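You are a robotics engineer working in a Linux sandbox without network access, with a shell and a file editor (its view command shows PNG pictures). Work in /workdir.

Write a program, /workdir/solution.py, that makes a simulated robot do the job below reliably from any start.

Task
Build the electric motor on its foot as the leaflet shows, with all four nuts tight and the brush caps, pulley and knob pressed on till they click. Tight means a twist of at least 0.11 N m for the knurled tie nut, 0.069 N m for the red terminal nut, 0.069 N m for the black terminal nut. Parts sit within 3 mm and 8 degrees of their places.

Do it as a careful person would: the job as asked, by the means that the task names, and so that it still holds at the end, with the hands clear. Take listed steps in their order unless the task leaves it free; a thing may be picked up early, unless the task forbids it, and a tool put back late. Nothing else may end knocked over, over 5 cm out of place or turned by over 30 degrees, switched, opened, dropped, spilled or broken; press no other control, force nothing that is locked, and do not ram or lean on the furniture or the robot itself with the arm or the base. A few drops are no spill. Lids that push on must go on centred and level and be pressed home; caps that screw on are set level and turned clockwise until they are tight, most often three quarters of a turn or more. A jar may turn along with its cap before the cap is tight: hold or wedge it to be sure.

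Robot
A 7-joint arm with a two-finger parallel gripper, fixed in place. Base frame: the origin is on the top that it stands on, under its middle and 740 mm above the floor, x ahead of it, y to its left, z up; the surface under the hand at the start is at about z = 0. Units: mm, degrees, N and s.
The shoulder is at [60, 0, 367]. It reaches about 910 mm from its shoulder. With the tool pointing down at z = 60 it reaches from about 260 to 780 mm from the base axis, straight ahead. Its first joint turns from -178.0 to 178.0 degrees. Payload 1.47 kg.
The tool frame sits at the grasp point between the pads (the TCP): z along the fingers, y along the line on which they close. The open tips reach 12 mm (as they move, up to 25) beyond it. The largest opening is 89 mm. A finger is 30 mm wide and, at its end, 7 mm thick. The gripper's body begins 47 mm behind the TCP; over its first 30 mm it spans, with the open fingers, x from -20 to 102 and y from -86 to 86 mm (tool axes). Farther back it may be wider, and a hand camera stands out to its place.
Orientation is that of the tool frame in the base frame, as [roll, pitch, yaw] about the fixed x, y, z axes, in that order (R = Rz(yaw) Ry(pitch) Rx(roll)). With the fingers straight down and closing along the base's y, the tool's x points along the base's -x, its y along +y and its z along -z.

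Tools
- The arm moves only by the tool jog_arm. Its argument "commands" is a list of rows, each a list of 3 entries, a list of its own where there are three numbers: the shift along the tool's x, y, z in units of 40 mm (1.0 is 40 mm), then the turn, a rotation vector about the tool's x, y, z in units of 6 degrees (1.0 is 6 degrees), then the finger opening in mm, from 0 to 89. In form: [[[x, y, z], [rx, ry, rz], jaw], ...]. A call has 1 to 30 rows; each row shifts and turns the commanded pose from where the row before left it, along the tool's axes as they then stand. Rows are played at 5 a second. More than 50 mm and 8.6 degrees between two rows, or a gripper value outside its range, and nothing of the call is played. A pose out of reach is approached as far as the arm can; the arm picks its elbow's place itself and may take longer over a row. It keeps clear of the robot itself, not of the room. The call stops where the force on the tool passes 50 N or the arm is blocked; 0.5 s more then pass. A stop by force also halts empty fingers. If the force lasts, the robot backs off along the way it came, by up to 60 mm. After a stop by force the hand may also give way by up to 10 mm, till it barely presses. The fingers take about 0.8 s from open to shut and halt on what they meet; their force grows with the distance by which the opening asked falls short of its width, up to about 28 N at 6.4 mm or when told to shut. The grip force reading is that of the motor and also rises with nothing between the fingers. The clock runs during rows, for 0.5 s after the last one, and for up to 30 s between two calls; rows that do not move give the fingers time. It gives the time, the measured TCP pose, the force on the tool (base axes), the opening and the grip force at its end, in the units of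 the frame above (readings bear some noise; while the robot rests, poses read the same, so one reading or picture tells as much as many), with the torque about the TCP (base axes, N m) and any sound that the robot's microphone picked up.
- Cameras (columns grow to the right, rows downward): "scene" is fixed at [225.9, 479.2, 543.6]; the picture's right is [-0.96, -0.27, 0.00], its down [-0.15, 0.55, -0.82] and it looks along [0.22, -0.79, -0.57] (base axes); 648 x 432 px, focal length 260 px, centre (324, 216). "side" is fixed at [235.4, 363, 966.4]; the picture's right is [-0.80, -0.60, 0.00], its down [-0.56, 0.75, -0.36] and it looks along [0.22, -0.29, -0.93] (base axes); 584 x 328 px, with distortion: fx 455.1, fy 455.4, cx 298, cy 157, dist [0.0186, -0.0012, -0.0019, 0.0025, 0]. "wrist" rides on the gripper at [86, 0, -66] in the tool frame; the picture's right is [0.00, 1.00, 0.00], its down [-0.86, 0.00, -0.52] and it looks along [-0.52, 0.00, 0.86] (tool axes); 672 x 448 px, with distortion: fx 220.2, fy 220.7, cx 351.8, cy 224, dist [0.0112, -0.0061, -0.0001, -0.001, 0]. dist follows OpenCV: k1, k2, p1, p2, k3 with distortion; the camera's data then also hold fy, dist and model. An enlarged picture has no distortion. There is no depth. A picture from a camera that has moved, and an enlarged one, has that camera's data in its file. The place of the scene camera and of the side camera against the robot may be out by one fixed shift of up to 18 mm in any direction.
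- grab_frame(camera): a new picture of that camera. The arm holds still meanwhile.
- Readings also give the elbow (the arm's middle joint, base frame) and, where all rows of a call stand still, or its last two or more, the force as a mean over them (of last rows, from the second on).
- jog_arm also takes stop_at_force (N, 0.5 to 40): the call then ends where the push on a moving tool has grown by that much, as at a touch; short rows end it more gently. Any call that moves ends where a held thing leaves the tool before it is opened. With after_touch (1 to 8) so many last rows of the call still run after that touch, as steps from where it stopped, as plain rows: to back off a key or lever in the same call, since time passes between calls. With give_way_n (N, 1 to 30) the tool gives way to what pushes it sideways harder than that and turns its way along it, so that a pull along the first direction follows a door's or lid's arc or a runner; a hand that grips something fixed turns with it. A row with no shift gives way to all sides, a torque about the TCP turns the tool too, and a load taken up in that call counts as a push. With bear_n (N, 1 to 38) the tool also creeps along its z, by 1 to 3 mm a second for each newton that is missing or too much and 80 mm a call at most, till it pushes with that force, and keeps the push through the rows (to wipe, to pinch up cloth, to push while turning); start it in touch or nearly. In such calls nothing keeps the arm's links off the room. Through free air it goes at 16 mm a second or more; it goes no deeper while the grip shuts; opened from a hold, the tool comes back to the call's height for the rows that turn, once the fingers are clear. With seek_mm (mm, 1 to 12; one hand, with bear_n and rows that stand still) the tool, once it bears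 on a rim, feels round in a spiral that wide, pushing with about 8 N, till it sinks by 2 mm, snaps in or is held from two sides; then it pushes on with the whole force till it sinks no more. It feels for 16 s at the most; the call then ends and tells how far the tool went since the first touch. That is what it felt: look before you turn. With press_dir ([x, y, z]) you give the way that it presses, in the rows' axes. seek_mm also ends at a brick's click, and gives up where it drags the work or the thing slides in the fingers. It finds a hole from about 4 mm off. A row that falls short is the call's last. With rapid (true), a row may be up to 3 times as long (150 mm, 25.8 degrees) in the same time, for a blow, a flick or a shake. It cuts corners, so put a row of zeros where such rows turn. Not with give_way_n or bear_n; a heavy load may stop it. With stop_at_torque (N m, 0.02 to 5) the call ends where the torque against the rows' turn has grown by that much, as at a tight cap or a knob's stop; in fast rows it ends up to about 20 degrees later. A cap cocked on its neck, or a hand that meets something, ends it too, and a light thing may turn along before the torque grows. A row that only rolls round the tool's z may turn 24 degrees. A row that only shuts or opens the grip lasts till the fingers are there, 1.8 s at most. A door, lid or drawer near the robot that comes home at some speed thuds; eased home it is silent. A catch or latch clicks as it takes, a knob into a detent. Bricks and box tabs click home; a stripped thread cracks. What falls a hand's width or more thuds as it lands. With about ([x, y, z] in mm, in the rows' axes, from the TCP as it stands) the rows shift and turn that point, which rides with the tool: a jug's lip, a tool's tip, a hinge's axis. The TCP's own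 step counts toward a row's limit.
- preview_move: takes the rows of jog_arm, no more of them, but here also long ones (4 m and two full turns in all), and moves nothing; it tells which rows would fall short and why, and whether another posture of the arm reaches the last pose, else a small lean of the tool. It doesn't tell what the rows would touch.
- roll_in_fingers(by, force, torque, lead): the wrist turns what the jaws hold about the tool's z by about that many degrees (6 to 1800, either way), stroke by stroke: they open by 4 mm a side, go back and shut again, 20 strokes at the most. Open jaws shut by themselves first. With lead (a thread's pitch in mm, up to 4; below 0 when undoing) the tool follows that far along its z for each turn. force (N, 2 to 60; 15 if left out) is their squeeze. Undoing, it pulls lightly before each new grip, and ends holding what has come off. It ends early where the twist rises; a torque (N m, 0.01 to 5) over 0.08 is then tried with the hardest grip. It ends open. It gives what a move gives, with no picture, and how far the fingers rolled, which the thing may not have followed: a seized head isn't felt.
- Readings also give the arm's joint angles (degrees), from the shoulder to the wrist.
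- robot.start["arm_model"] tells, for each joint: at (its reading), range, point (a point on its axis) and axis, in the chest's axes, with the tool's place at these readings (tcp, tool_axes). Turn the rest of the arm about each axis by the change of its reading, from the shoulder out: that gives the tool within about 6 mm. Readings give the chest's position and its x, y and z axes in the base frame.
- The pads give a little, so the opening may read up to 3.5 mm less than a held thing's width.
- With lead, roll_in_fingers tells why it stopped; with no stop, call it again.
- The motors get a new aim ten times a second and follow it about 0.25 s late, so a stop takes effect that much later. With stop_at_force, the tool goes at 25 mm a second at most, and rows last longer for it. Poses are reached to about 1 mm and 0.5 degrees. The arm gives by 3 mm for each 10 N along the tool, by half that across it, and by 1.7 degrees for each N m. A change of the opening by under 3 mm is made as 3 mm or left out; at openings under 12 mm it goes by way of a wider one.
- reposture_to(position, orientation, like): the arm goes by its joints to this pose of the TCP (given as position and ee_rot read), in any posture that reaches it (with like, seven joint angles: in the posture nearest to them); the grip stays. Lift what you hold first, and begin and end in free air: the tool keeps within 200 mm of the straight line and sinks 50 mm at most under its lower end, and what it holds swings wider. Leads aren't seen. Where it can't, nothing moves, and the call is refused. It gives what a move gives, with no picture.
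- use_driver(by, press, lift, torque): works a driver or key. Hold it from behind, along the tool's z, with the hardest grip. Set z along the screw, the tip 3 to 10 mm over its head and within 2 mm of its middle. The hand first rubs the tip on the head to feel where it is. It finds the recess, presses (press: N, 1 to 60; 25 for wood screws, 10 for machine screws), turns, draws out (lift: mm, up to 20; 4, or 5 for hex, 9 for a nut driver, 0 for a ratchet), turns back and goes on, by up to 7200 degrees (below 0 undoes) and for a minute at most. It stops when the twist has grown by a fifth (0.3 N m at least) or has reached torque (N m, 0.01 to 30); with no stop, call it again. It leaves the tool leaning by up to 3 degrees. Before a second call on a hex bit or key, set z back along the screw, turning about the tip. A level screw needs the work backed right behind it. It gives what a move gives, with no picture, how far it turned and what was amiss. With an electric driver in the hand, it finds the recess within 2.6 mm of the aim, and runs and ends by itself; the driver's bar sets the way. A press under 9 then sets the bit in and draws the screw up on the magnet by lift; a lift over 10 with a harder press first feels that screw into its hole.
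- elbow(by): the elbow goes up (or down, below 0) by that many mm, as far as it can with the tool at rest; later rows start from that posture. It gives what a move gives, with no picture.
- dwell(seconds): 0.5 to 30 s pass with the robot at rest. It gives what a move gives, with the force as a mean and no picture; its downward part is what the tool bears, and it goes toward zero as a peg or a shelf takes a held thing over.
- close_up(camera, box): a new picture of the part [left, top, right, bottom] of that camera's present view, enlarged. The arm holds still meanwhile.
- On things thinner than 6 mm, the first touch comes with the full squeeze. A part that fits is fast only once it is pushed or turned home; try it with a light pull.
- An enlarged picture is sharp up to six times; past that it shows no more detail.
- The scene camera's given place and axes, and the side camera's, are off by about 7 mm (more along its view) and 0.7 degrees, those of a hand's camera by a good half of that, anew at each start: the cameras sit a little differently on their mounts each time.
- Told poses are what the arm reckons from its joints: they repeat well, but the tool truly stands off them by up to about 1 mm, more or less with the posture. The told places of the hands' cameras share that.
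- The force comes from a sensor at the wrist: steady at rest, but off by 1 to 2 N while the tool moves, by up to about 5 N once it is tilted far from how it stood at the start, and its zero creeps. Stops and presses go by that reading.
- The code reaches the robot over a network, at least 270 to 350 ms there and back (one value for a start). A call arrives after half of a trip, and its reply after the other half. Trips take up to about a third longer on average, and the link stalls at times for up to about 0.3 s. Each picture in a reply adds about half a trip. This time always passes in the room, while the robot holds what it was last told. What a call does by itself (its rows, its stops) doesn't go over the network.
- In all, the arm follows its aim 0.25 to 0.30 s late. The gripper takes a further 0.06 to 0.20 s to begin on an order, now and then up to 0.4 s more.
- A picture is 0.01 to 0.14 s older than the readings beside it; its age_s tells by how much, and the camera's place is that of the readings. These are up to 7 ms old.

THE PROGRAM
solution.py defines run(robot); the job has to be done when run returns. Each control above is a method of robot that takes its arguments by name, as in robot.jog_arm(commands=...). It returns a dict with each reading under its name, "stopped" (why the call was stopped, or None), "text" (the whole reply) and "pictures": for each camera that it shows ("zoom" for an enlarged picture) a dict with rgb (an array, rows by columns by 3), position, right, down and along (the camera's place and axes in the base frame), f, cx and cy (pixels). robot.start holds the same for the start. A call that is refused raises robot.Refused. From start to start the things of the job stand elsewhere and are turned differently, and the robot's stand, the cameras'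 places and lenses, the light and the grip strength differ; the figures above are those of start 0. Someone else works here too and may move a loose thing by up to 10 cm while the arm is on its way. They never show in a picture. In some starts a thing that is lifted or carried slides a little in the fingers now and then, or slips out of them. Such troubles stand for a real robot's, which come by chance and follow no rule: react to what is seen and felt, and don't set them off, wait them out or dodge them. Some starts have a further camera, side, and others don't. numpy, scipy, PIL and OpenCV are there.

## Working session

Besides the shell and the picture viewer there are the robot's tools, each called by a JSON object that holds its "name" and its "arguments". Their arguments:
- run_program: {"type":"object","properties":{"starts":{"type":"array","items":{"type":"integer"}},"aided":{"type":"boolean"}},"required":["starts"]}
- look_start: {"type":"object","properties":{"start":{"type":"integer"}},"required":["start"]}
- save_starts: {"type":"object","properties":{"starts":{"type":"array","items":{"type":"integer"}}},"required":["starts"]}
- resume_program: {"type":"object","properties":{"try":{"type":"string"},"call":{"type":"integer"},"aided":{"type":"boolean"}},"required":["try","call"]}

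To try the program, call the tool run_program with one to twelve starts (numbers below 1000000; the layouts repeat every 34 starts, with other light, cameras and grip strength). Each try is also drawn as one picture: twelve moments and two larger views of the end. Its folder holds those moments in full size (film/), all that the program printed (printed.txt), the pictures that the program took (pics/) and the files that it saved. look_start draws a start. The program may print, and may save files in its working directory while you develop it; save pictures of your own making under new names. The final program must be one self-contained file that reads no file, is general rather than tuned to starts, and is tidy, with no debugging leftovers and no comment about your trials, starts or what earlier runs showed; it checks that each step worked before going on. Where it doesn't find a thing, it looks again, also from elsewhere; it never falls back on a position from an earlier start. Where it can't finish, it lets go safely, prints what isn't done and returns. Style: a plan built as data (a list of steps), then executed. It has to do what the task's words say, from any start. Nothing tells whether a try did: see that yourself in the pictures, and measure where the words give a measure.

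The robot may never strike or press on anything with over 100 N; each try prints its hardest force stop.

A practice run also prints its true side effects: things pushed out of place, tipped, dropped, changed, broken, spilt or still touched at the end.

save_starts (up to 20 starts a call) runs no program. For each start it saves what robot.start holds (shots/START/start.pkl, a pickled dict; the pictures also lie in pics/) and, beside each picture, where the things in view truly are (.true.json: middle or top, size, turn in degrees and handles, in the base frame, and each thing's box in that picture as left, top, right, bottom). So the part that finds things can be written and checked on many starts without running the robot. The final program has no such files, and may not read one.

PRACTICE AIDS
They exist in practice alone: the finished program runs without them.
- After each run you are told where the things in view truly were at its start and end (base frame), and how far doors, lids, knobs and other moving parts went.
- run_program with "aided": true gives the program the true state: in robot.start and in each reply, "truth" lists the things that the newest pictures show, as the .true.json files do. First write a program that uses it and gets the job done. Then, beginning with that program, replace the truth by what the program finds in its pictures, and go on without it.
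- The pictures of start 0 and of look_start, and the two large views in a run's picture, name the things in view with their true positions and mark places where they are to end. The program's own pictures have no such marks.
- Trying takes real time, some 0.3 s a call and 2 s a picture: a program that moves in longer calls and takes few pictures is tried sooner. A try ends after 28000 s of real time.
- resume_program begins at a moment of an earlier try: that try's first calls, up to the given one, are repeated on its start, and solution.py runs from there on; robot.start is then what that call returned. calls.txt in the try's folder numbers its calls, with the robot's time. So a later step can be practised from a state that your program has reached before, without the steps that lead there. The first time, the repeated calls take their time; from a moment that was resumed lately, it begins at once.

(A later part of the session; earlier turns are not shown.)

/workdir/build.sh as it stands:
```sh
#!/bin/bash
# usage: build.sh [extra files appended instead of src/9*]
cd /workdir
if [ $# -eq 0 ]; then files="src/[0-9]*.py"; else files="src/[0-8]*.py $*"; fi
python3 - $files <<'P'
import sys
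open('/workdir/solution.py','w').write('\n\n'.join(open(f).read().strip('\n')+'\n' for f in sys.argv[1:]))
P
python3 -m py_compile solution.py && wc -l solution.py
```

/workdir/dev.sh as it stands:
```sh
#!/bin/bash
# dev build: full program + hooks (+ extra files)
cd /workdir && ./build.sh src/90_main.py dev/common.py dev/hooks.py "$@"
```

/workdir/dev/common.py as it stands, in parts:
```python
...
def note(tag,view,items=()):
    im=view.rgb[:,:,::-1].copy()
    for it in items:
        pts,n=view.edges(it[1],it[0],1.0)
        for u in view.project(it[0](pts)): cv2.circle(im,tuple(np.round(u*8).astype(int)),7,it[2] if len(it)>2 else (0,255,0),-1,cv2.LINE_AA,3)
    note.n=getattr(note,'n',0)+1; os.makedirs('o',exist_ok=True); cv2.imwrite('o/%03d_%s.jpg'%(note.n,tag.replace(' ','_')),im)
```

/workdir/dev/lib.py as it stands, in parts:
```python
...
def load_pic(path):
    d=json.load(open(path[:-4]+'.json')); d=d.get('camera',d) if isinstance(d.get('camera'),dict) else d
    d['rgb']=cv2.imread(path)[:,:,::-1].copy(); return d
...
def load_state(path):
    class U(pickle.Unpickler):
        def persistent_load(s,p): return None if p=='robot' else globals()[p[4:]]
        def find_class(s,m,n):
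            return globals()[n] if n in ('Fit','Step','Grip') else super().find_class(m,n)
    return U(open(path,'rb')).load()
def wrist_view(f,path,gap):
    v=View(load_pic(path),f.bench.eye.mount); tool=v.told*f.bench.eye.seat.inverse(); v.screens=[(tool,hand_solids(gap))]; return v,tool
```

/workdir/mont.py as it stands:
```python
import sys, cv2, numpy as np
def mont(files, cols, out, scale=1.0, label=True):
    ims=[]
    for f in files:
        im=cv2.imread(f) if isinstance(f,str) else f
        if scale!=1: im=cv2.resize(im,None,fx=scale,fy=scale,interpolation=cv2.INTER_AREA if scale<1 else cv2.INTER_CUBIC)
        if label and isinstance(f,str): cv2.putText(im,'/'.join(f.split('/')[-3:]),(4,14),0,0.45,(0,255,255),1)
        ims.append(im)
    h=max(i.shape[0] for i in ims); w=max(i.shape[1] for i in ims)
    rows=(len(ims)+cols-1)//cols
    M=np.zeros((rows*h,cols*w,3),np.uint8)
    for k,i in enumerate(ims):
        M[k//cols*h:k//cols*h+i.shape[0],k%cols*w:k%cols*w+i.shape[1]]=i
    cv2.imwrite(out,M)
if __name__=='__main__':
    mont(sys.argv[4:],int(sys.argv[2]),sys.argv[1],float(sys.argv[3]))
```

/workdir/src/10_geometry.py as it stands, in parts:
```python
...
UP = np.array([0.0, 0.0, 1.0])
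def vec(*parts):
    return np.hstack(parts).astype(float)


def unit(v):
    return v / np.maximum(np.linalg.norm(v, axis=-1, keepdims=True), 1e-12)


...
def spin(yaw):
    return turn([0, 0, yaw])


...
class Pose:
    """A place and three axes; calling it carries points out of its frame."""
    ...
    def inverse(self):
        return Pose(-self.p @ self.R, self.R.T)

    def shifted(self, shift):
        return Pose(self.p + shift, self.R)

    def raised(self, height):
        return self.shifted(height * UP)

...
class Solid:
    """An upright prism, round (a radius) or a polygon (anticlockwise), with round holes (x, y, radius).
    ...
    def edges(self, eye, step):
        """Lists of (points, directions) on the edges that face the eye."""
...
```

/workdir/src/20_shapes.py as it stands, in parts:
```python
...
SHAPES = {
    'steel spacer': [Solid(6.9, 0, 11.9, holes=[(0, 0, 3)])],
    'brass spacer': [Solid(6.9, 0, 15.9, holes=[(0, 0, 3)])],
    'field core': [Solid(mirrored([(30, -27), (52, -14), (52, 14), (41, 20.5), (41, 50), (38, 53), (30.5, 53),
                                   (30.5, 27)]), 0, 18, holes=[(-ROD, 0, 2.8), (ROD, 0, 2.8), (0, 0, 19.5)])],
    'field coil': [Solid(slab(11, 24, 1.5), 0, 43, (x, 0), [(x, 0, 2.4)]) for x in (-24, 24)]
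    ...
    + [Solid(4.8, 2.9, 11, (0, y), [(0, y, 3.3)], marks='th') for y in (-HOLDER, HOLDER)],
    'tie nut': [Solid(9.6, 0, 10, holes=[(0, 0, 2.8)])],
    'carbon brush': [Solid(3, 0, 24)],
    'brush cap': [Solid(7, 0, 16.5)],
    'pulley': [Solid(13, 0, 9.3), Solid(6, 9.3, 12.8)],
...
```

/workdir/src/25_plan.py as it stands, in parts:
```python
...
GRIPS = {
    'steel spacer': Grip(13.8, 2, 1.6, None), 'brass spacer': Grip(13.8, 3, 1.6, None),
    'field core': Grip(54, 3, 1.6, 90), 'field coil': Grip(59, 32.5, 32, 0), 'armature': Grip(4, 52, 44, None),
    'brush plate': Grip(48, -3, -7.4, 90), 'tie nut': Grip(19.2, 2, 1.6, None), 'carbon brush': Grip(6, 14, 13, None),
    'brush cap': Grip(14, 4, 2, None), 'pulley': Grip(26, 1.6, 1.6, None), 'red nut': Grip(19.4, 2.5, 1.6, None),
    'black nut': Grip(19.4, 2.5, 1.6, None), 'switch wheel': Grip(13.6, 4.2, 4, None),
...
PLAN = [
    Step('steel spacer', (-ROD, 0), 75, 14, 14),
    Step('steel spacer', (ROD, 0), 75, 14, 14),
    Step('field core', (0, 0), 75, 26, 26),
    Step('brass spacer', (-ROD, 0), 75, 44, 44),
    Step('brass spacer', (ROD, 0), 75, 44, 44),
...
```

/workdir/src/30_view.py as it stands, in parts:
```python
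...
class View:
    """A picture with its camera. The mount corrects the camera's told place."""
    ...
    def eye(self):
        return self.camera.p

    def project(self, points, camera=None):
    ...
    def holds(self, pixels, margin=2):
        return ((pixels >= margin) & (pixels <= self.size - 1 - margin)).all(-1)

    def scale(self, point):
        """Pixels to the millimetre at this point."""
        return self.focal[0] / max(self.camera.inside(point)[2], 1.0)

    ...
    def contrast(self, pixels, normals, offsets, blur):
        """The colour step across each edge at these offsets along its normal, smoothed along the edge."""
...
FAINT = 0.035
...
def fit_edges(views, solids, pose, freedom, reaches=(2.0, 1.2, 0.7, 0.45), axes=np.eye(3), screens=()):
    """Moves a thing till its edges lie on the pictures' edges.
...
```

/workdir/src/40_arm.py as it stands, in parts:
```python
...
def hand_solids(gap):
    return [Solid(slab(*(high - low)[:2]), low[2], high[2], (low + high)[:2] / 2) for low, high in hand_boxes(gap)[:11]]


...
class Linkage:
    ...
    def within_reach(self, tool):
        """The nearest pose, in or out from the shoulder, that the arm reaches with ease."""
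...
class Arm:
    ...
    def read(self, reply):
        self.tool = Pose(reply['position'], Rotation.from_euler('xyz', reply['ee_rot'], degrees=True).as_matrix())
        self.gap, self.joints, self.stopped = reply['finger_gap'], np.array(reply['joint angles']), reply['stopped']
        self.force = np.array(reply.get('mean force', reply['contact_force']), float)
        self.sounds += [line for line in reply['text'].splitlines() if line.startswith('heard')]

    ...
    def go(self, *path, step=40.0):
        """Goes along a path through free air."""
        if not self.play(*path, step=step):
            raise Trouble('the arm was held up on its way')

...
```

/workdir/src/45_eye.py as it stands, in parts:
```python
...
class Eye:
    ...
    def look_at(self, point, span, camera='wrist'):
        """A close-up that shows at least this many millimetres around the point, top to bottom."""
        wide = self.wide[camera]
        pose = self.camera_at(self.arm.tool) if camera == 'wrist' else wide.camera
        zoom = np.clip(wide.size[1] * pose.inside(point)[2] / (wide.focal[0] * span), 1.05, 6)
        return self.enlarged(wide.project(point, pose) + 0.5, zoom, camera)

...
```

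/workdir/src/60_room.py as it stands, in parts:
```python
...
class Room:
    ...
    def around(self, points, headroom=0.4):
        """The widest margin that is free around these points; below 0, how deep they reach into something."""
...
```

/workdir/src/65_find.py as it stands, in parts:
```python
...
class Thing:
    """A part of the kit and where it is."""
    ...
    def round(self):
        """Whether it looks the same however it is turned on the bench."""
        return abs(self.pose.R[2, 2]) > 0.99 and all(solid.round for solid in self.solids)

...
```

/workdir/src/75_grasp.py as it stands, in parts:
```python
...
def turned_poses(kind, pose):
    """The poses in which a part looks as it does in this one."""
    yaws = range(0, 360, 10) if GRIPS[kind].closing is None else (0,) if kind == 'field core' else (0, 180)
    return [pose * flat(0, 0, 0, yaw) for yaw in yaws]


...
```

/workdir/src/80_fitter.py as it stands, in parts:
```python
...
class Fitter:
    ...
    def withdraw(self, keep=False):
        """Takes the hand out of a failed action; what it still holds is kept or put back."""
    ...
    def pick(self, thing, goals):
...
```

View /workdir/v/m.png

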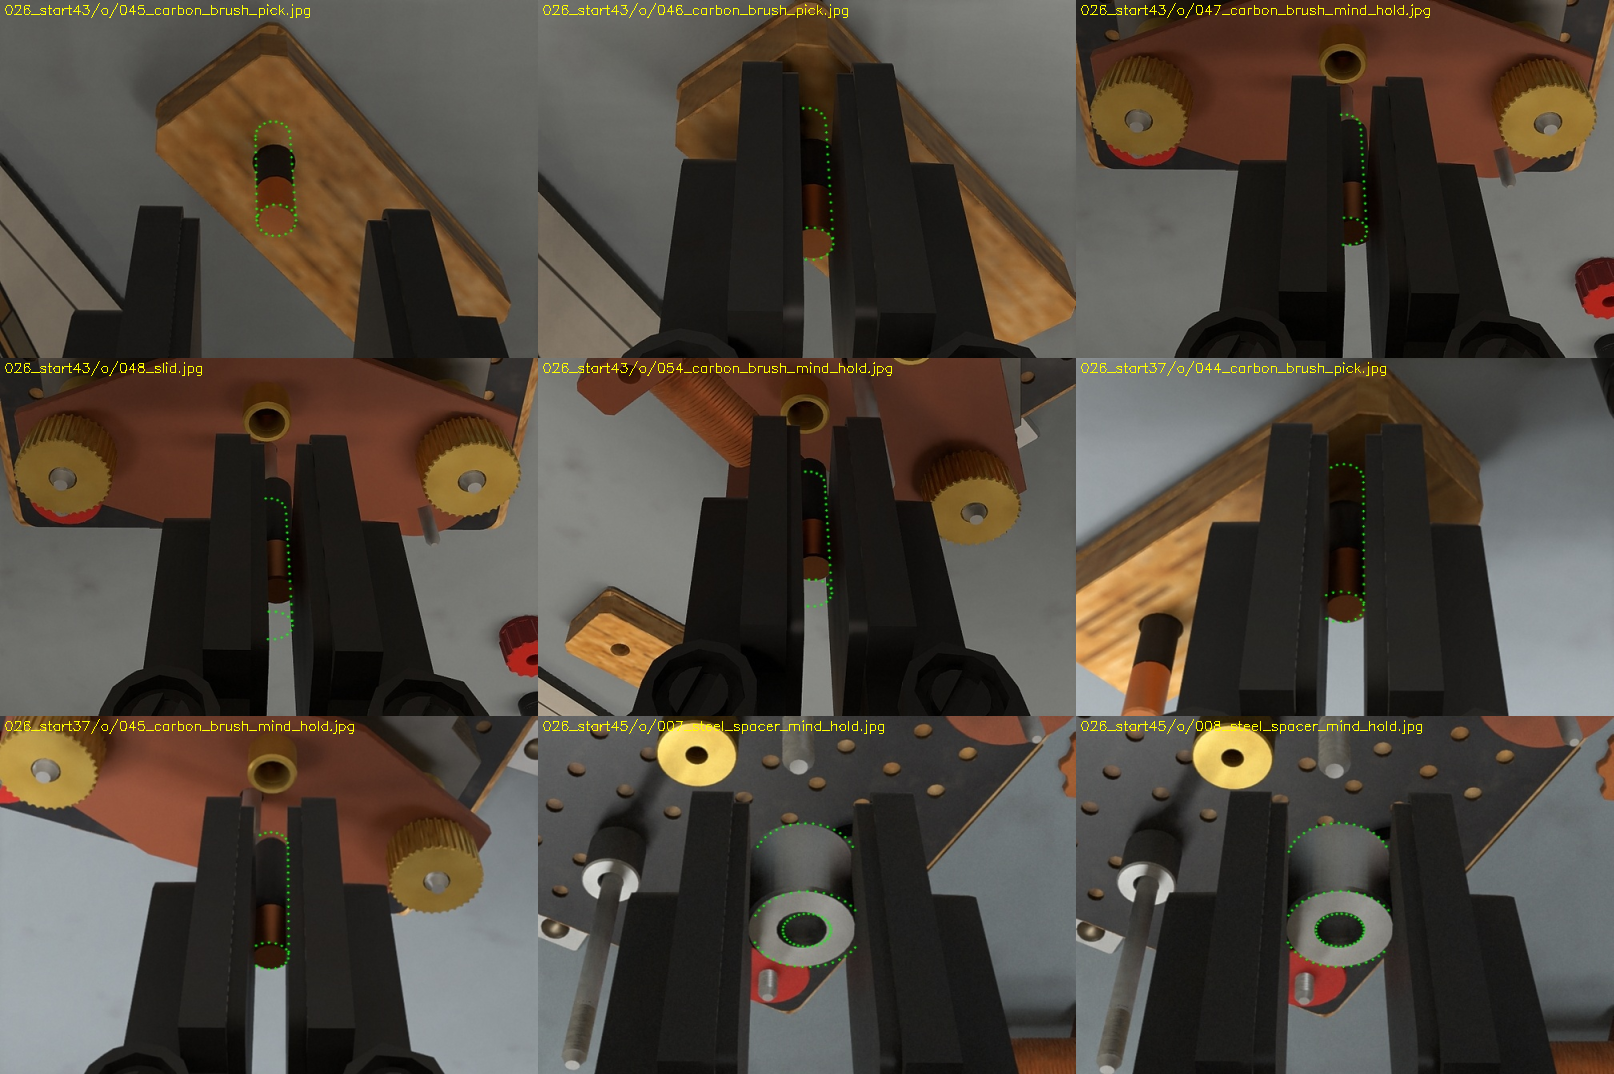

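```bash
cd /workdir; sed -n '/STEP 15 /,/STEP 17/p' runs/026_start47/trace.txt | cut -c1-180; for s in 37 38 44 47; do grep -E "stroke|torque" runs/026_start$s/trace.txt | awk '{ if ($3=="stroke") printf "\n%s stroke %s:", $1,$4; else printf " %s", $1 }'; done; df -h /workdir | tail -1; du -sh runs
```

```text
#597 t1410 STEP 15 black nut sounds ['heard: snap']
#597 t1410   grip black nut at [ 29. 112.   0.] lean 0 world 0 twist -4 margin 12 goal 1.3 off [ 0.   0.  27.5]
#602 t1419   fit pick o066 sup 0.65 n 160 d [-0.75  0.48  0.  ] [0. 0. 0.] paint 0.77
#607 t1427   fit pick o067 sup 0.66 n 143 d [-0.17 -0.62  0.  ] [0. 0. 0.] paint 0.27
#612 t1435   fit mind_hold o068 sup 0.43 n 119 d [-0.02 -0.11  0.12] [0.   0.08 0.  ] paint 0.08
#614 t1441    play {'stop_at_force': 4} part [-14.11 -51.8   24.1 ] F [-1.5  1.2  0.6] gap 19.6 stopped in row 9: the force  
#617 t1444   fit check o069 sup 0.47 n 84 d [-0.52  0.04 -0.73] [0. 0. 0.] paint 0.11
#617 t1444   stroke 65
#807 t2057 TROUBLE it does not get tight in screw persist carry_out [ -8. -56.  47.] 26.4 None
#809 t2062   stroke 65
#821 t2094    play {'stop_at_torque': 0.11} part [-17.42 -59.27  46.3 ] F [-3.   0.8  0.2] gap 20.0 stopped in row 11: the torqu 
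#824 t2101    play {'stop_at_torque': 0.11} part [-10.72 -58.98  46.3 ] F [-2.1  0.8  0.1] gap 19.6 stopped in row 2: the torque 
#827 t2104   fit check o070 sup 0.48 n 124 d [-0.11  0.01 -0.68] [0. 0. 0.] paint 0.13
#827 t2104 STEP 16 red nut sounds 
#827 t2104   grip red nut at [253.  71.   0.] lean 0 world 0 twist 2 margin 12 goal 0.23 off [ 0.   0.  27.5]
#832 t2112   fit pick o071 sup 0.0 n 160 d [0.1  0.54 0.  ] [0. 0. 0.] paint 0.04
#832 t2112 TROUBLE it is not where it was in pick set_part persist [253.  72.  63.] 32.8 None
#851 t2138 stock missing [] low []
#851 t2138   grip red nut at [299.  54.   0.] lean 0 world 0 twist 15 margin 6 goal 0.02 off [-6.1 -5.1 27.5]
#856 t2148   fit pick o072 sup 0.67 n 158 d [-0.38  0.06  0.  ] [0. 0. 0.] paint 0.58
#860 t2154   fit pick o073 sup 0.67 n 162 d [ 0.5  -0.66  0.  ] [0. 0. 0.] paint 0.31
#865 t2164   fit mind_hold o074 sup 0.7 n 162 d [-0.   -0.04 -0.38] [ 0.   -0.05  0.  ] paint 0.32
#870 t2173    play {'stop_at_force': 4} part [-58.55 -51.95  23.39] F [-2.1  1.3  0.3] gap 20.0 stopped in row 8: the force  
#873 t2176   fit check o075 sup 0.65 n 160 d [0.06 0.11 0.16] [0. 0. 0.] paint 0.35
#873 t2176   stroke 90
#1021 t2729 TROUBLE it does not get tight in screw persist carry_out [-55. -51.  47.] 26.4 None
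#1023 t2734   stroke 90
#1041 t2792    play {'stop_at_torque': 0.11} part [-59.01 -52.64  46.6 ] F [-2.4  0.9 -0.3] gap 19.6 stopped in row 4: the torque 
#1044 t2797    play {'stop_at_torque': 0.11} part [-58.61 -52.54  46.2 ] F [-1.8  0.8 -0.6] gap 20.0 stopped in row 2: the torque 
#1047 t2800   fit check o076 sup 0.56 n 124 d [-0.1  -0.05 -0.84] [0. 0. 0.] paint 0.19
#1047 t2800 STEP 17 switch wheel sounds 

#282 stroke 180: #348 #351
#377 stroke 180: #443 #446
#618 stroke 65: #723 #726
#749 stroke 90: #830 #833
#298 stroke 180: #364 #367
#416 stroke 180: #482 #485
#662 stroke 60: #785 #788
#811 stroke 90: #892 #895
#296 stroke 180: #362 #365
#392 stroke 180: #458 #461
#628 stroke 65: #733 #736
#760 stroke 85: #841 #844
#289 stroke 180: #360 #363
#385 stroke 180: #456 #459
#617 stroke 65:
#809 stroke 65: #821 #824
#873 stroke 90:
#1023 stroke 90: #1041 #1044/dev/vda        252G  3.7G   78G   5% /
2.1G	runs
```

```bash
cd /workdir; grep -A1 -E "^#(69[0-9]|70[0-2]) " runs/026_start47/calls_full.txt | cut -c1-250 | sed 's/joint angles.*//' | head -40; python3 mont.py v/m.png 3 0.8 $(ls runs/026_start47/o/*black_nut* runs/026_start47/o/*red_nut_check* | tail -5) $(ls runs/026_start46/o/*brush_pick* | tail -1)
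```

```text
#690 jog_arm {'commands': 15}
   time: 1675.3 | position: [392.5, 189.2, 47.0] | ee_rot: [179.5, 0.1, 120.7] | contact_force: [-4.0, 0.3, -0.6] | ft_torque: [-0.21, -0.17, 0.01] | finger_gap: 25.2 | gripper_force: 1.6 | 
#691 jog_arm {'commands': 2}
   time: 1676.9 | position: [390.4, 188.0, 46.1] | ee_rot: [-179.9, 0.1, 120.9] | contact_force: [-7.0, -1.2, 1.8] | mean force: [-6.17, -1.01, 1.31] | ft_torque: [-0.28, -0.05, 0.06] | finger_gap: 19.6 | gripper_force: 27.8 | 
#692 jog_arm {'commands': 13, 'stop_at_torque': 0.11}
   time: 1680.5 | position: [381.5, 188.3, 46.0] | ee_rot: [-179.8, 0.1, 55.8] | contact_force: [-8.0, -1.6, 2.5] | ft_torque: [-0.15, -0.03, 0.02] | finger_gap: 19.6 | gripper_force: 28.0 | 
#693 jog_arm {'commands': 15}
   time: 1685.0 | position: [393.2, 189.5, 47.3] | ee_rot: [179.8, -0.1, 120.8] | contact_force: [-4.2, 1.1, 0.9] | ft_torque: [-0.2, -0.14, 0.0] | finger_gap: 26.4 | gripper_force: 1.4 | 
#694 jog_arm {'commands': 2}
   time: 1686.5 | position: [390.2, 187.5, 46.2] | ee_rot: [-180.0, 0.0, 120.5] | contact_force: [-6.6, -1.9, 1.0] | mean force: [-6.2, -1.12, 1.29] | ft_torque: [-0.25, -0.03, 0.05] | finger_gap: 19.6 | gripper_force: 27.7 | 
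#695 jog_arm {'commands': 13, 'stop_at_torque': 0.11}
   time: 1690.0 | position: [381.3, 187.8, 46.3] | ee_rot: [-179.9, 0.3, 55.9] | contact_force: [-6.6, -1.8, 1.2] | ft_torque: [-0.16, 0.06, 0.04] | finger_gap: 19.6 | gripper_force: 27.9 | 
#696 jog_arm {'commands': 15}
   time: 1694.5 | position: [392.8, 189.8, 46.9] | ee_rot: [179.6, -0.2, 120.8] | contact_force: [-4.2, 1.1, 0.8] | ft_torque: [-0.2, -0.16, 0.0] | finger_gap: 26.0 | gripper_force: 0.8 | 
#697 jog_arm {'commands': 2}
   time: 1696.1 | position: [390.3, 187.8, 46.2] | ee_rot: [-180.0, -0.2, 120.9] | contact_force: [-8.1, -2.0, 2.6] | mean force: [-7.15, -1.3, 2.22] | ft_torque: [-0.22, -0.03, 0.06] | finger_gap: 19.6 | gripper_force: 28.0 | 
#698 jog_arm {'commands': 13, 'stop_at_torque': 0.11}
   time: 1699.7 | position: [381.5, 188.4, 46.0] | ee_rot: [-180.0, 0.2, 55.9] | contact_force: [-6.2, -1.8, 1.6] | ft_torque: [-0.22, 0.07, 0.04] | finger_gap: 19.6 | gripper_force: 27.8 | 
#699 jog_arm {'commands': 15}
   time: 1704.7 | position: [393.2, 189.4, 47.2] | ee_rot: [179.7, -0.1, 120.4] | contact_force: [-4.4, 0.8, 0.8] | ft_torque: [-0.21, -0.14, 0.01] | finger_gap: 26.4 | gripper_force: 1.6 | 
#700 jog_arm {'commands': 2}
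   time: 1706.4 | position: [390.3, 187.9, 47.0] | ee_rot: [-179.8, 0.0, 120.7] | contact_force: [-7.5, -3.0, 2.0] | mean force: [-6.62, -1.96, 1.6] | ft_torque: [-0.26, -0.07, 0.07] | finger_gap: 19.6 | gripper_force: 28.0 | 
#701 jog_arm {'commands': 13, 'stop_at_torque': 0.11}
   time: 1709.9 | position: [381.2, 188.2, 46.8] | ee_rot: [179.8, 0.0, 55.7] | contact_force: [-9.6, -2.1, 4.9] | ft_torque: [-0.26, -0.08, 0.05] | finger_gap: 19.6 | gripper_force: 27.6 | 
#702 jog_arm {'commands': 15}
   time: 1714.4 | position: [393.2, 189.2, 46.8] | ee_rot: [179.8, 0.2, 120.9] | contact_force: [-4.3, 0.3, 0.7] | ft_torque: [-0.22, -0.17, 0.02] | finger_gap: 26.4 | gripper_force: 1.9 | 
```

View /workdir/v/m.png

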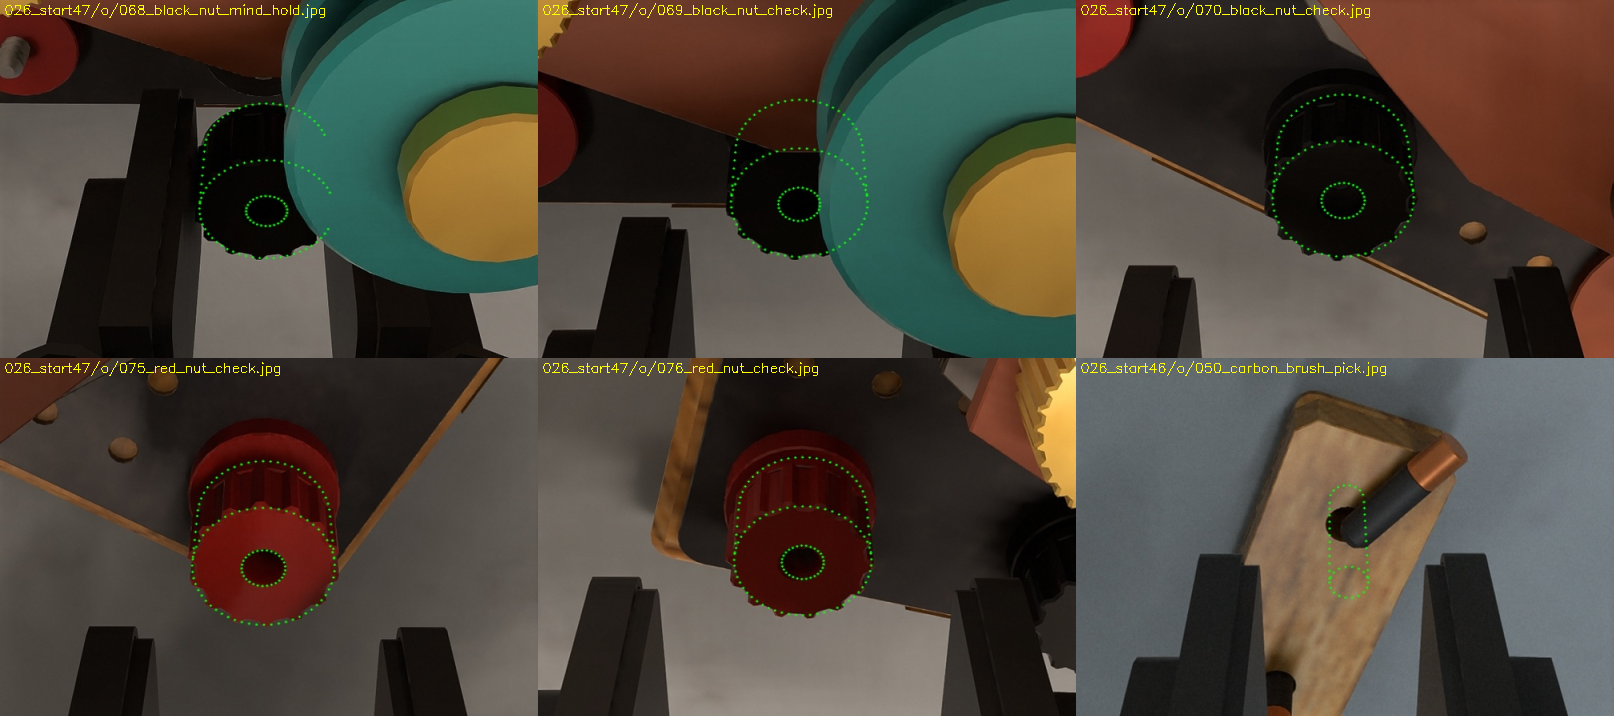

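```bash
cd /workdir; cat > dev/x_drop.py <<'E'
RESUME='/workdir/runs/026_start44/state_0.pkl'
def EXTRA(f):
    arm,b=f.arm,f.bench
    for k,thing in enumerate(list(b.loose)):
        if thing.kind not in GRIPS: continue
        try:
            f.pick(thing,turned_poses(thing.kind,thing.pose))
        except Trouble as t:
            print(thing.kind,t); f.held=None; f.withdraw(); continue
        arm.go(arm.aim.raised(H))
        room=b.room(thing); best=[]
        for a in range(0,360,20):
            d=spin(a)[:,0]; pts=np.array([vec((thing.pose.p+s*d)[:2],1) for s in range(40,100,5)])
            best.append((room.around(pts),-a))
        d=spin(-max(best)[1])[:,0]; w=GRIPS[thing.kind].width
        rows,goal=arm.rows([arm.aim.shifted(120*d)],30)
        for r in rows[1:]: r[2]=min(w+25,89)
        arm.read(arm.robot.jog_arm(commands=rows)); arm.aim=arm.tool; arm.jaw=min(w+25,89); f.held=None
        b.loose.remove(thing); arm.go(arm.linkage.within_reach(arm.aim.raised(60)),None)
        v=b.eye.look_at(thing.pose.p+50*d,220); note('drop_'+thing.kind,v)
H=90
E
./dev.sh dev/x_drop.py
```

```text
1703 solution.py
```

{"name": "resume_program", "arguments": {"try": "026_start44", "call": 95}}

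```text
start 44: the program ran to its end; ended at 544 s after 259 calls; force stops 0; side effects: none; picture: runs/027_start44/film.png
truly, at the start (base frame, mm): steel spacer middle [455.0, 177.0, 6.0], turned -92.0 degrees; brass spacer middle [421.0, -54.0, 8.0], turned 120.0 degrees; steel spacer middle [389.0, 250.0, 6.0], turned 76.0 degrees; brass spacer middle [544.0, 271.0, 8.0], turned 132.0 degrees; field core middle [337.0, 174.0, 9.0], turned 39.0 degrees; field coil middle [491.0, 411.0, 22.0], turned 161.0 degrees; motor armature middle [435.0, 277.0, 43.0], turned -106.0 degrees; brush plate middle [311.0, 2.0, 15.0], turned -140.0 degrees; carbon brush middle [673.0, 225.0, 16.0], turned -153.0 degrees; copper switch wheel middle [313.0, -105.0, 6.0], turned 143.0 degrees; knurled tie nut middle [549.0, 14.0, 5.0], turned -12.0 degrees; knurled tie nut middle [379.0, -201.0, 5.0], turned -60.0 degrees; brush cap middle [371.0, -62.0, 8.0], turned -32.0 degrees; brush cap middle [633.0, 97.0, 8.0], turned 42.0 degrees; teal motor pulley middle [295.0, 75.0, 7.0], turned 27.0 degrees; cream switch knob middle [606.0, 44.0, 7.0], turned -136.0 degrees
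truly, at the end (base frame, mm): steel spacer middle [465.0, 173.0, 6.0], turned -90.0 degrees; brass spacer middle [433.0, -66.0, 8.0], turned 129.0 degrees; steel spacer middle [446.0, 228.0, 6.0], turned -63.0 degrees; brass spacer middle [600.0, 274.0, 8.0], turned 114.0 degrees; field core middle [414.0, 160.0, 15.0], turned 42.0 degrees; field coil middle [525.0, 414.0, 22.0], turned 161.0 degrees; motor armature middle [377.0, 264.0, 37.0], turned -110.0 degrees; brush plate middle [395.0, -31.0, 8.0], turned -140.0 degrees; carbon brush middle [667.0, 357.0, 3.0], turned -164.0 degrees; carbon brush middle [645.0, 275.0, 12.0], turned -138.0 degrees; copper switch wheel middle [367.0, -104.0, 6.0], turned 147.0 degrees; knurled tie nut middle [612.0, 13.0, 5.0], turned -17.0 degrees; knurled tie nut middle [460.0, -186.0, 5.0], turned -13.0 degrees; brush cap middle [495.0, -73.0, 8.0], turned -18.0 degrees; brush cap middle [650.0, 171.0, 8.0], turned 153.0 degrees; teal motor pulley middle [330.0, 87.0, 7.0], turned 34.0 degrees
steel spacer the fingers met something
switch knob the fingers met something
brass spacer it is not where it was
```

```bash
cd /workdir; python3 mont.py v/m.png 4 0.6 runs/027_start44/o/*drop*; grep -B3 TROUBLE runs/027_start44/trace.txt | cut -c1-200
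```

```text
#211 t310   grip steel spacer at [ -47. -101.    0.] lean 0 world 0 twist -69 margin 12 goal 0.35 off [ 0.  0. 27.]
#216 t320   fit pick o025 sup 0.36 n 135 d [-0.43 -0.85  0.  ] [0. 0. 0.] paint 0.0
#218 t323    play {'stop_at_force': 6} part [-46.07 -99.91  53.5 ] F [-0.9 -0.4  2.1] gap 27.2 stopped in row 5: the force  ['heard: thud']
#218 t323 TROUBLE the fingers met something in pick EXTRA run [ -46. -100.   54.] 27.2 stopped in row 5: the force on the tool changed by as much as was asked; the commanded pose now lies on the row's
--
#280 t423   grip switch knob at [-59. 100.   0.] lean 0 world 0 twist -30 margin 12 goal 0.1 off [ 0.   0.  27.5]
#285 t431   fit pick o038 sup 0.86 n 156 d [ 0.32 -0.28  0.  ] [0. 0. 0.] paint 0.55
#287 t435    play {'stop_at_force': 6} part [-59.45 100.27  35.1 ] F [-0.6  0.6  1.2] gap 30.0 stopped in row 9: the force  ['heard: thud']
#287 t435 TROUBLE the fingers met something in pick EXTRA run [-59. 100.  35.] 30.0 stopped in row 9: the force on the tool changed by as much as was asked; the commanded pose now lies on the row's li
--
#298 t455   fit pick o040 sup 0.66 n 142 d [0.38 0.57 0.  ] [0. 0. 0.] paint 0.12
#303 t462   grip brass spacer at [140.  39.   0.] lean 0 world 0 twist 3 margin 12 goal 0.02 off [ 0.  0. 28.]
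#308 t472   fit pick o042 sup 0.12 n 139 d [ 0.6  -0.71  0.  ] [0. 0. 0.] paint 0.05
#308 t472 TROUBLE it is not where it was in pick EXTRA run [140.  39.  63.] 28.0 None
```

View /workdir/v/m.png

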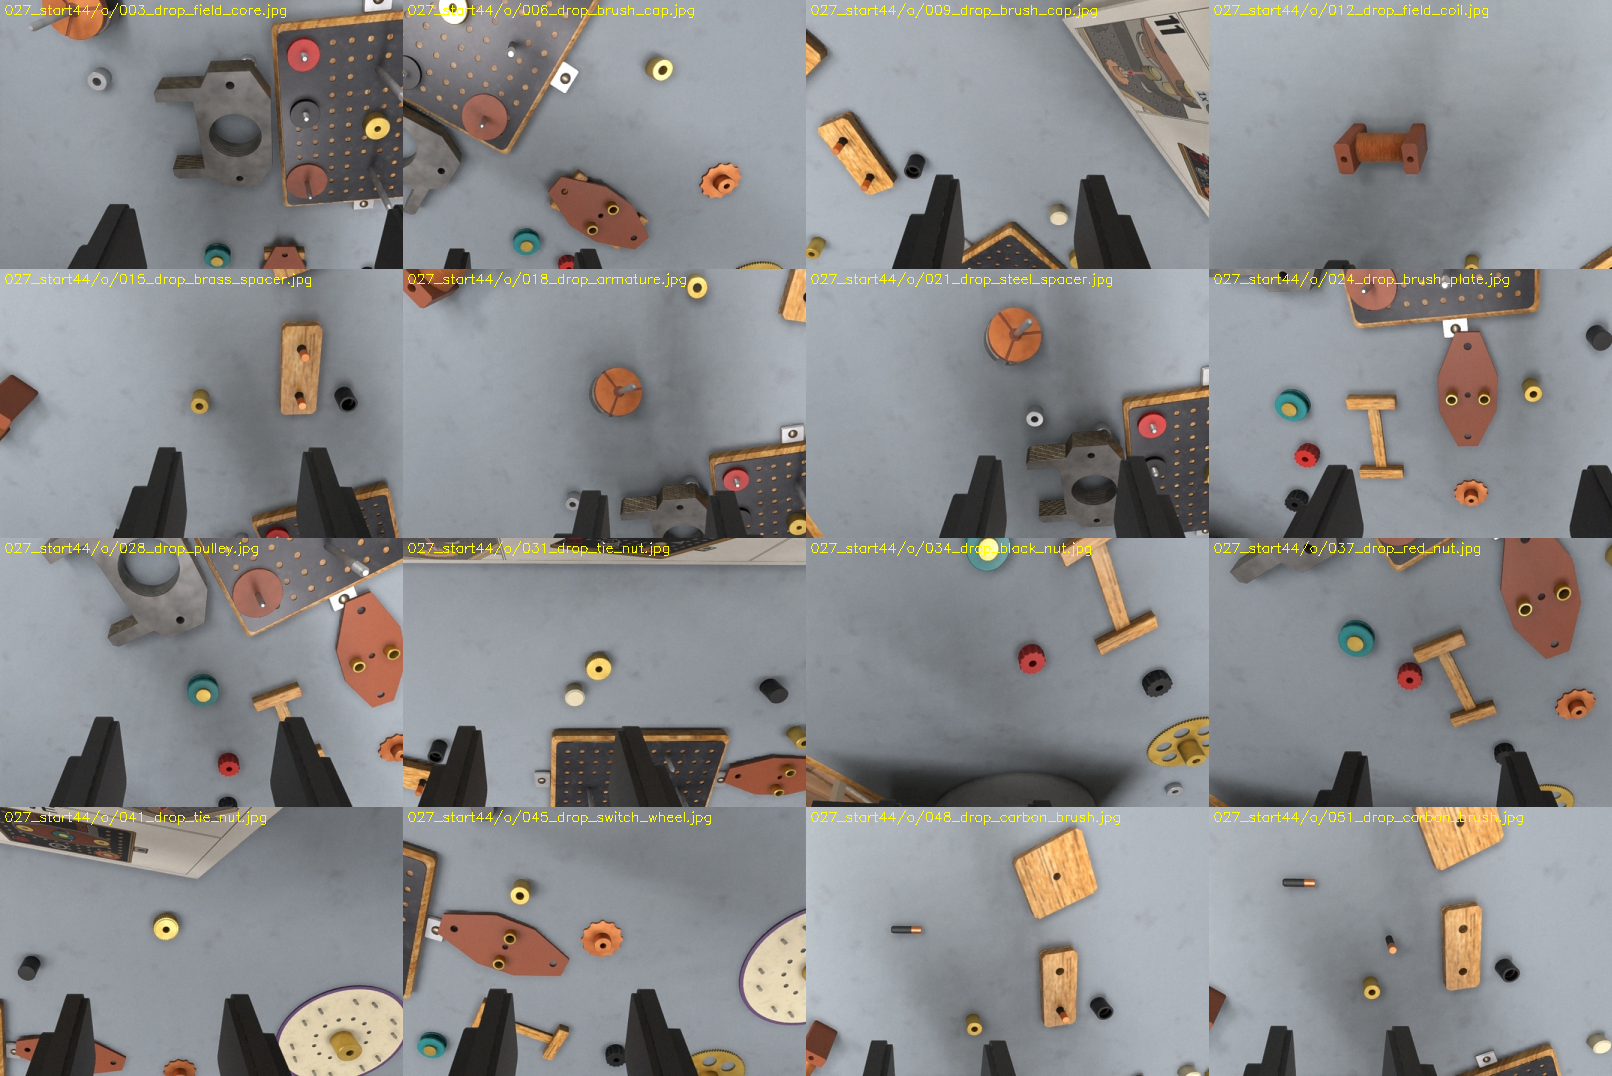

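```bash
cd /workdir
for d in runs/026_*; do grep -o "gripper_force: [0-9.]*" $d/calls_full.txt | cut -d' ' -f2 | sort -n | tail -1; done | tr '\n' ' '
cat > dev/h1.py <<'E'
exec(open('/workdir/dev/lib.py').read())
import re
out=[]
for run in sorted(glob.glob('runs/026_*'))+['runs/025_start37']:
    zooms=sorted(glob.glob(run+'/pics/*_zoom.png')); calls=[int(l.split()[0]) for l in open(run+'/calls.txt') if 'close_up' in l]
    pic=dict(zip(calls,zooms)); lines=open(run+'/trace.txt').read().splitlines(); f=None
    for k,l in enumerate(lines):
        w=l.split()
        if w[2]=='STEP': i=int(w[3]); kind=PLAN[i].part; picks=[]; done=False
        if w[2]=='TROUBLE' and not picks[1:]: done=True
        if w[2:4]==['fit','pick']: picks.append(int(w[0][1:]))
        if (w[2:4]==['fit','mind_hold'] or 'o014' in l and '025' in run) and not done and len(picks)==2:
            done=True; f=load_state(f'{run}/state_{i}.pkl')['f']; n=int(w[0][1:]); gap=GRIPS[kind].width
            v0,t0=wrist_view(f,pic[picks[1]],gap); v1,t1=wrist_view(f,pic[n],gap)
            th=min([t for t in f.bench.loose if t.kind==kind],key=lambda t:np.linalg.norm(t.pose.p-t0.p))
            out.append(dict(run=run[-11:],i=i,kind=kind,p0=pic[picks[1]],p1=pic[n],mount=(f.bench.eye.mount.p,f.bench.eye.mount.R),seat=(f.bench.eye.seat.p,f.bench.eye.seat.R),pose=(th.pose.p,th.pose.R),built=[(t.kind,t.pose.p,t.pose.R) for t in f.bench.built]))
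pickle.dump(out,open('dev/holds.pkl','wb')); print(len(out))
E
python3 dev/h1.py; python3 - <<'E'
import cv2,glob,numpy as np
a=cv2.imread(glob.glob('/workdir/runs/027_start44/o/041*')[0]); b=cv2.imread(glob.glob('/workdir/runs/027_start44/o/031*')[0]); c=cv2.imread(glob.glob('/workdir/runs/027_start44/o/015*')[0]); d=cv2.imread(glob.glob('/workdir/runs/027_start44/o/018*')[0]); e=cv2.imread(glob.glob('/workdir/runs/027_start44/o/048*')[0])
cr=lambda im,x,y,h=40: cv2.resize(im[y-h:y+h,x-h:x+h],(320,320),interpolation=cv2.INTER_CUBIC)
cv2.imwrite('/workdir/v/m.png',np.hstack([cr(a,277,200),cr(b,326,214),cr(c,576,217),cr(d,356,204,70),cr(e,166,204)]))
E
```

```text
28.5 28.9 28.8 26.6 28.8 28.2 28.6 28.8 111
```

View /workdir/v/m.png

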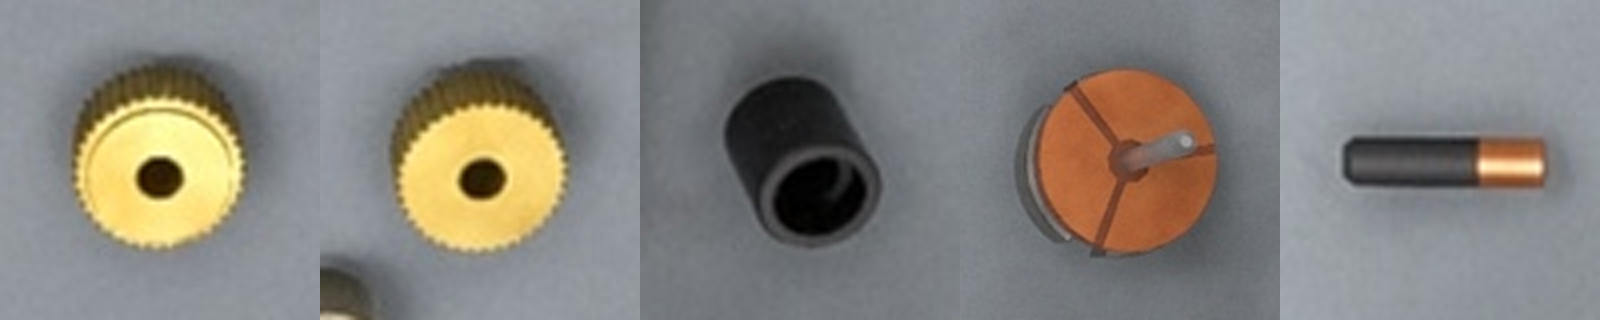

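```bash
cd /workdir; python3 - <<'E'
p='src/20_shapes.py'; s=open(p).read()
s=s.replace("'tie nut': [Solid(9.6, 0, 10, holes=[(0, 0, 2.8)])],","'tie nut': [Solid(9.6, 0.8, 10, holes=[(0, 0, 2.8)]), Solid(8.3, 0, 0.8, holes=[(0, 0, 2.8)], marks='bh')],")
s=s.replace("'carbon brush': [Solid(3, 0, 24)],","'carbon brush': [Solid(3, 0, 16), Solid(3, 16, 24, marks='ts')],")
s=s.replace("'brush cap': [Solid(7, 0, 16.5)],","'brush cap': [Solid(7, 0, 1, holes=[(0, 0, 5.2)], marks='bh'), Solid(7, 1, 16.5, marks='ts')],")
open(p,'w').write(s)
E
cat > dev/h2.py <<'E'
exec(open('/workdir/dev/lib.py').read())
H=pickle.load(open('dev/holds.pkl','rb'))
def mk(h,k):
    v=View(load_pic(h[k]),Pose(*h['mount'])); tool=v.told*Pose(*h['seat']).inverse(); v.screens=[(tool,hand_solids(GRIPS[h['kind']].width))]; return v,tool
def scan(view,solids,pose,way,slides,screens=()):
    step=sum(np.ptp(s.corners,axis=0).max() for s in solids)/120
    out=[]
    for s in slides:
        m=pose.shifted(s*way); pts,n=view.edges(solids,m,step,screens); px=view.project(m(pts))
        tell=(unit(view.project(m(pts)+way)-px)*n).sum(1)**2
        c=view.contrast(px,n,np.linspace(-.3,.3,3)*view.scale(m.p),1.0).max(1) if len(pts) else np.zeros(0)
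        out.append((tell*np.clip(c/FAINT-0.7,0,2)/2).sum()/(tell.sum()+3))
    return np.array(out)
S=np.arange(-12,14.1,.5); res=[]
for h in H:
    v0,t0=mk(h,'p0'); v1,t1=mk(h,'p1'); sol=SHAPES[h['kind']]; th=Thing(h['kind'],Pose(*h['pose']))
    p=fit_edges([v0],sol,th.pose,[2,2,0,0,0,0 if th.round else 5],(2.5,1.5,1,.6,.4)).pose; g=t0.inverse()*p
    a=scan(v0,sol,p,-UP,S); b=scan(v1,sol,t1*g,-UP,S,[(Pose(q,R),SHAPES[k]) for k,q,R in h['built']])
    near=np.abs(S)<=1.5; far=np.abs(S)>=2.5
    res.append((h['kind'],h['run'],h['i'],S[near][a[near].argmax()],a[near].max(),S[near][b[near].argmax()],b[near].max(),S[far][b[far].argmax()],b[far].max()))
for k in GRIPS:
    r=[x for x in res if x[0]==k]; A=np.array([x[3:] for x in r])
    print('%-13s n%2d s0 %.1f..%.1f  s1-s0 %.1f..%.1f  first %.2f..%.2f  near %.2f..%.2f  far/near max %.2f'%(k,len(r),A[:,0].min(),A[:,0].max(),(A[:,2]-A[:,0]).min(),(A[:,2]-A[:,0]).max(),A[:,1].min(),A[:,1].max(),A[:,3].min(),A[:,3].max(),(A[:,5]/A[:,3]).max()),[(x[1][-2:],x[2],x[7],round(x[8]/x[6],2)) for x in r if x[8]>.85*x[6]])
E
time python3 dev/h2.py
```

```text
steel spacer  n16 s0 -1.5..0.5  s1-s0 -0.5..0.0  first 0.00..0.99  near 0.00..0.99  far/near max nan []
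brass spacer  n13 s0 -1.5..1.0  s1-s0 -1.0..1.0  first 0.00..0.99  near 0.00..0.99  far/near max nan [('37', 4, np.float64(2.5), np.float64(0.92))]
field core    n 9 s0 -1.5..0.5  s1-s0 -1.0..1.5  first 0.00..0.98  near 0.00..0.98  far/near max nan [('37', 2, np.float64(10.5), np.float64(3.83))]
field coil    n 8 s0 -1.5..0.5  s1-s0 -1.0..0.5  first 0.00..0.98  near 0.00..0.98  far/near max nan []
armature      n 7 s0 -1.5..0.5  s1-s0 0.0..0.0  first 0.00..0.96  near 0.00..0.96  far/near max nan [('34', 6, np.float64(2.5), np.float64(0.97)), ('43', 6, np.float64(8.0), np.float64(0.86)), ('44', 6, np.float64(2.5), np.float64(0.87)), ('46', 6, np.float64(7.0), np.float64(0.89))]
brush plate   n 7 s0 -1.5..1.0  s1-s0 -1.0..0.5  first 0.00..0.98  near 0.00..0.98  far/near max nan []
tie nut       n13 s0 -1.5..0.5  s1-s0 -0.5..0.5  first 0.00..0.99  near 0.00..0.99  far/near max nan [('38', 8, np.float64(-11.5), np.float64(2.59)), ('47', 9, np.float64(11.0), np.float64(inf))]
carbon brush  n11 s0 -1.5..0.5  s1-s0 -0.5..0.0  first 0.00..0.92  near 0.00..0.95  far/near max nan [('34', 11, np.float64(14.0), np.float64(0.94))]
brush cap     n 8 s0 -1.5..0.5  s1-s0 -0.5..0.0  first 0.00..0.98  near 0.00..0.98  far/near max nan []
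pulley        n 4 s0 -1.5..-0.5  s1-s0 0.0..1.0  first 0.00..0.99  near 0.00..0.98  far/near max nan []
red nut       n 3 s0 0.0..1.0  s1-s0 -2.5..0.0  first 0.93..0.99  near 0.00..0.99  far/near max inf [('38', 16, np.float64(6.5), np.float64(inf))]
black nut     n 4 s0 -1.5..0.0  s1-s0 0.0..0.0  first 0.00..0.98  near 0.00..0.98  far/near max nan []
switch wheel  n 4 s0 -1.5..1.5  s1-s0 -3.0..0.0  first 0.00..0.95  near 0.00..0.94  far/near max nan []
switch knob   n 4 s0 -1.5..0.0  s1-s0 0.0..0.0  first 0.00..0.87  near 0.00..0.97  far/near max nan []/workdir/dev/h2.py:23: RuntimeWarning: invalid value encountered in divide
  print('%-13s n%2d s0 %.1f..%.1f  s1-s0 %.1f..%.1f  first %.2f..%.2f  near %.2f..%.2f  far/near max %.2f'%(k,len(r),A[:,0].min(),A[:,0].max(),(A[:,2]-A[:,0]).min(),(A[:,2]-A[:,0]).max(),A[:,1].min(),A[:,1].max(),A[:,3].min(),A[:,3].max(),(A[:,5]/A[:,3]).max()),[(x[1][-2:],x[2],x[7],round(x[8]/x[6],2)) for x in r if x[8]>.85*x[6]])
/workdir/dev/h2.py:23: RuntimeWarning: divide by zero encountered in divide
  print('%-13s n%2d s0 %.1f..%.1f  s1-s0 %.1f..%.1f  first %.2f..%.2f  near %.2f..%.2f  far/near max %.2f'%(k,len(r),A[:,0].min(),A[:,0].max(),(A[:,2]-A[:,0]).min(),(A[:,2]-A[:,0]).max(),A[:,1].min(),A[:,1].max(),A[:,3].min(),A[:,3].max(),(A[:,5]/A[:,3]).max()),[(x[1][-2:],x[2],x[7],round(x[8]/x[6],2)) for x in r if x[8]>.85*x[6]])
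/workdir/dev/h2.py:23: RuntimeWarning: divide by zero encountered in scalar divide
  print('%-13s n%2d s0 %.1f..%.1f  s1-s0 %.1f..%.1f  first %.2f..%.2f  near %.2f..%.2f  far/near max %.2f'%(k,len(r),A[:,0].min(),A[:,0].max(),(A[:,2]-A[:,0]).min(),(A[:,2]-A[:,0]).max(),A[:,1].min(),A[:,1].max(),A[:,3].min(),A[:,3].max(),(A[:,5]/A[:,3]).max()),[(x[1][-2:],x[2],x[7],round(x[8]/x[6],2)) for x in r if x[8]>.85*x[6]])

real	1m34.143s
user	1m33.503s
sys	0m0.181s
```

```bash
cd /workdir; for d in runs/026_*; do echo $d $(ls $d/pics/*_zoom.png | wc -l) $(grep -c close_up $d/calls.txt); done; ls runs/026_start47/pics | grep png | sed -n '1,6p;95,104p' | tr '\n' ' '
```

```text
runs/026_start34 81 81
runs/026_start37 110 110
runs/026_start38 115 115
runs/026_start43 82 82
runs/026_start44 111 111
runs/026_start45 64 64
runs/026_start46 100 100
runs/026_start47 114 114
000_scene.png 000_side.png 000_wrist.png 001_zoom.png 005_zoom.png 007_zoom.png 597_zoom.png 602_zoom.png 610_zoom.png 619_zoom.png 624_zoom.png 628_zoom.png 633_zoom.png 639_zoom.png 658_zoom.png 663_zoom.png 
```

```bash
cd /workdir; sed -i "s|zooms=sorted(glob.glob(run+'/pics/\*_zoom.png'))|zooms=sorted(glob.glob(run+'/pics/*_zoom.png'),key=lambda p:int(os.path.basename(p).split('_')[0]))|" dev/h1.py; python3 dev/h1.py; sed -i 's/x\[7\],round(x\[8\]\/x\[6\],2)/float(x[7]),round(float(x[8]\/x[6]),2)/' dev/h2.py; python3 dev/h2.py 2>/dev/null
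```

```text
111
steel spacer  n16 s0 0.0..0.5  s1-s0 -0.5..0.5  first 0.89..0.99  near 0.86..0.99  far/near max 0.65 []
brass spacer  n13 s0 0.0..1.0  s1-s0 -1.0..1.0  first 0.98..0.99  near 0.98..0.99  far/near max 0.92 [('37', 4, 2.5, 0.92)]
field core    n 9 s0 0.0..0.5  s1-s0 -1.0..1.5  first 0.90..0.98  near 0.26..0.98  far/near max 3.83 [('37', 2, 10.5, 3.83)]
field coil    n 8 s0 0.0..0.5  s1-s0 0.0..0.5  first 0.94..0.98  near 0.93..0.98  far/near max 0.63 []
armature      n 7 s0 -0.5..0.5  s1-s0 0.0..0.0  first 0.90..0.96  near 0.91..0.96  far/near max 0.97 [('34', 6, 2.5, 0.97), ('43', 6, 8.0, 0.86), ('44', 6, 2.5, 0.87), ('46', 6, 7.0, 0.89)]
brush plate   n 7 s0 -1.0..1.0  s1-s0 -1.0..0.5  first 0.98..0.98  near 0.98..0.98  far/near max 0.74 []
tie nut       n13 s0 -0.5..0.5  s1-s0 -0.5..0.5  first 0.97..0.99  near 0.96..0.99  far/near max 0.59 []
carbon brush  n11 s0 0.0..0.5  s1-s0 -0.5..0.0  first 0.76..0.93  near 0.86..0.97  far/near max 0.94 [('34', 11, 14.0, 0.94)]
brush cap     n 8 s0 0.0..0.5  s1-s0 -0.5..0.5  first 0.97..0.98  near 0.97..0.98  far/near max 0.76 []
pulley        n 4 s0 -0.5..0.0  s1-s0 0.0..1.0  first 0.98..0.99  near 0.96..0.99  far/near max 0.63 []
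red nut       n 3 s0 0.0..0.0  s1-s0 0.0..0.5  first 0.98..0.99  near 0.97..0.99  far/near max 0.67 []
black nut     n 4 s0 0.0..0.0  s1-s0 0.0..0.0  first 0.96..0.99  near 0.92..0.98  far/near max 0.72 []
switch wheel  n 4 s0 0.0..0.5  s1-s0 0.0..0.5  first 0.87..0.95  near 0.88..0.94  far/near max 0.73 []
switch knob   n 4 s0 0.0..0.0  s1-s0 -0.5..0.0  first 0.81..0.90  near 0.92..0.97  far/near max 0.62 []
```

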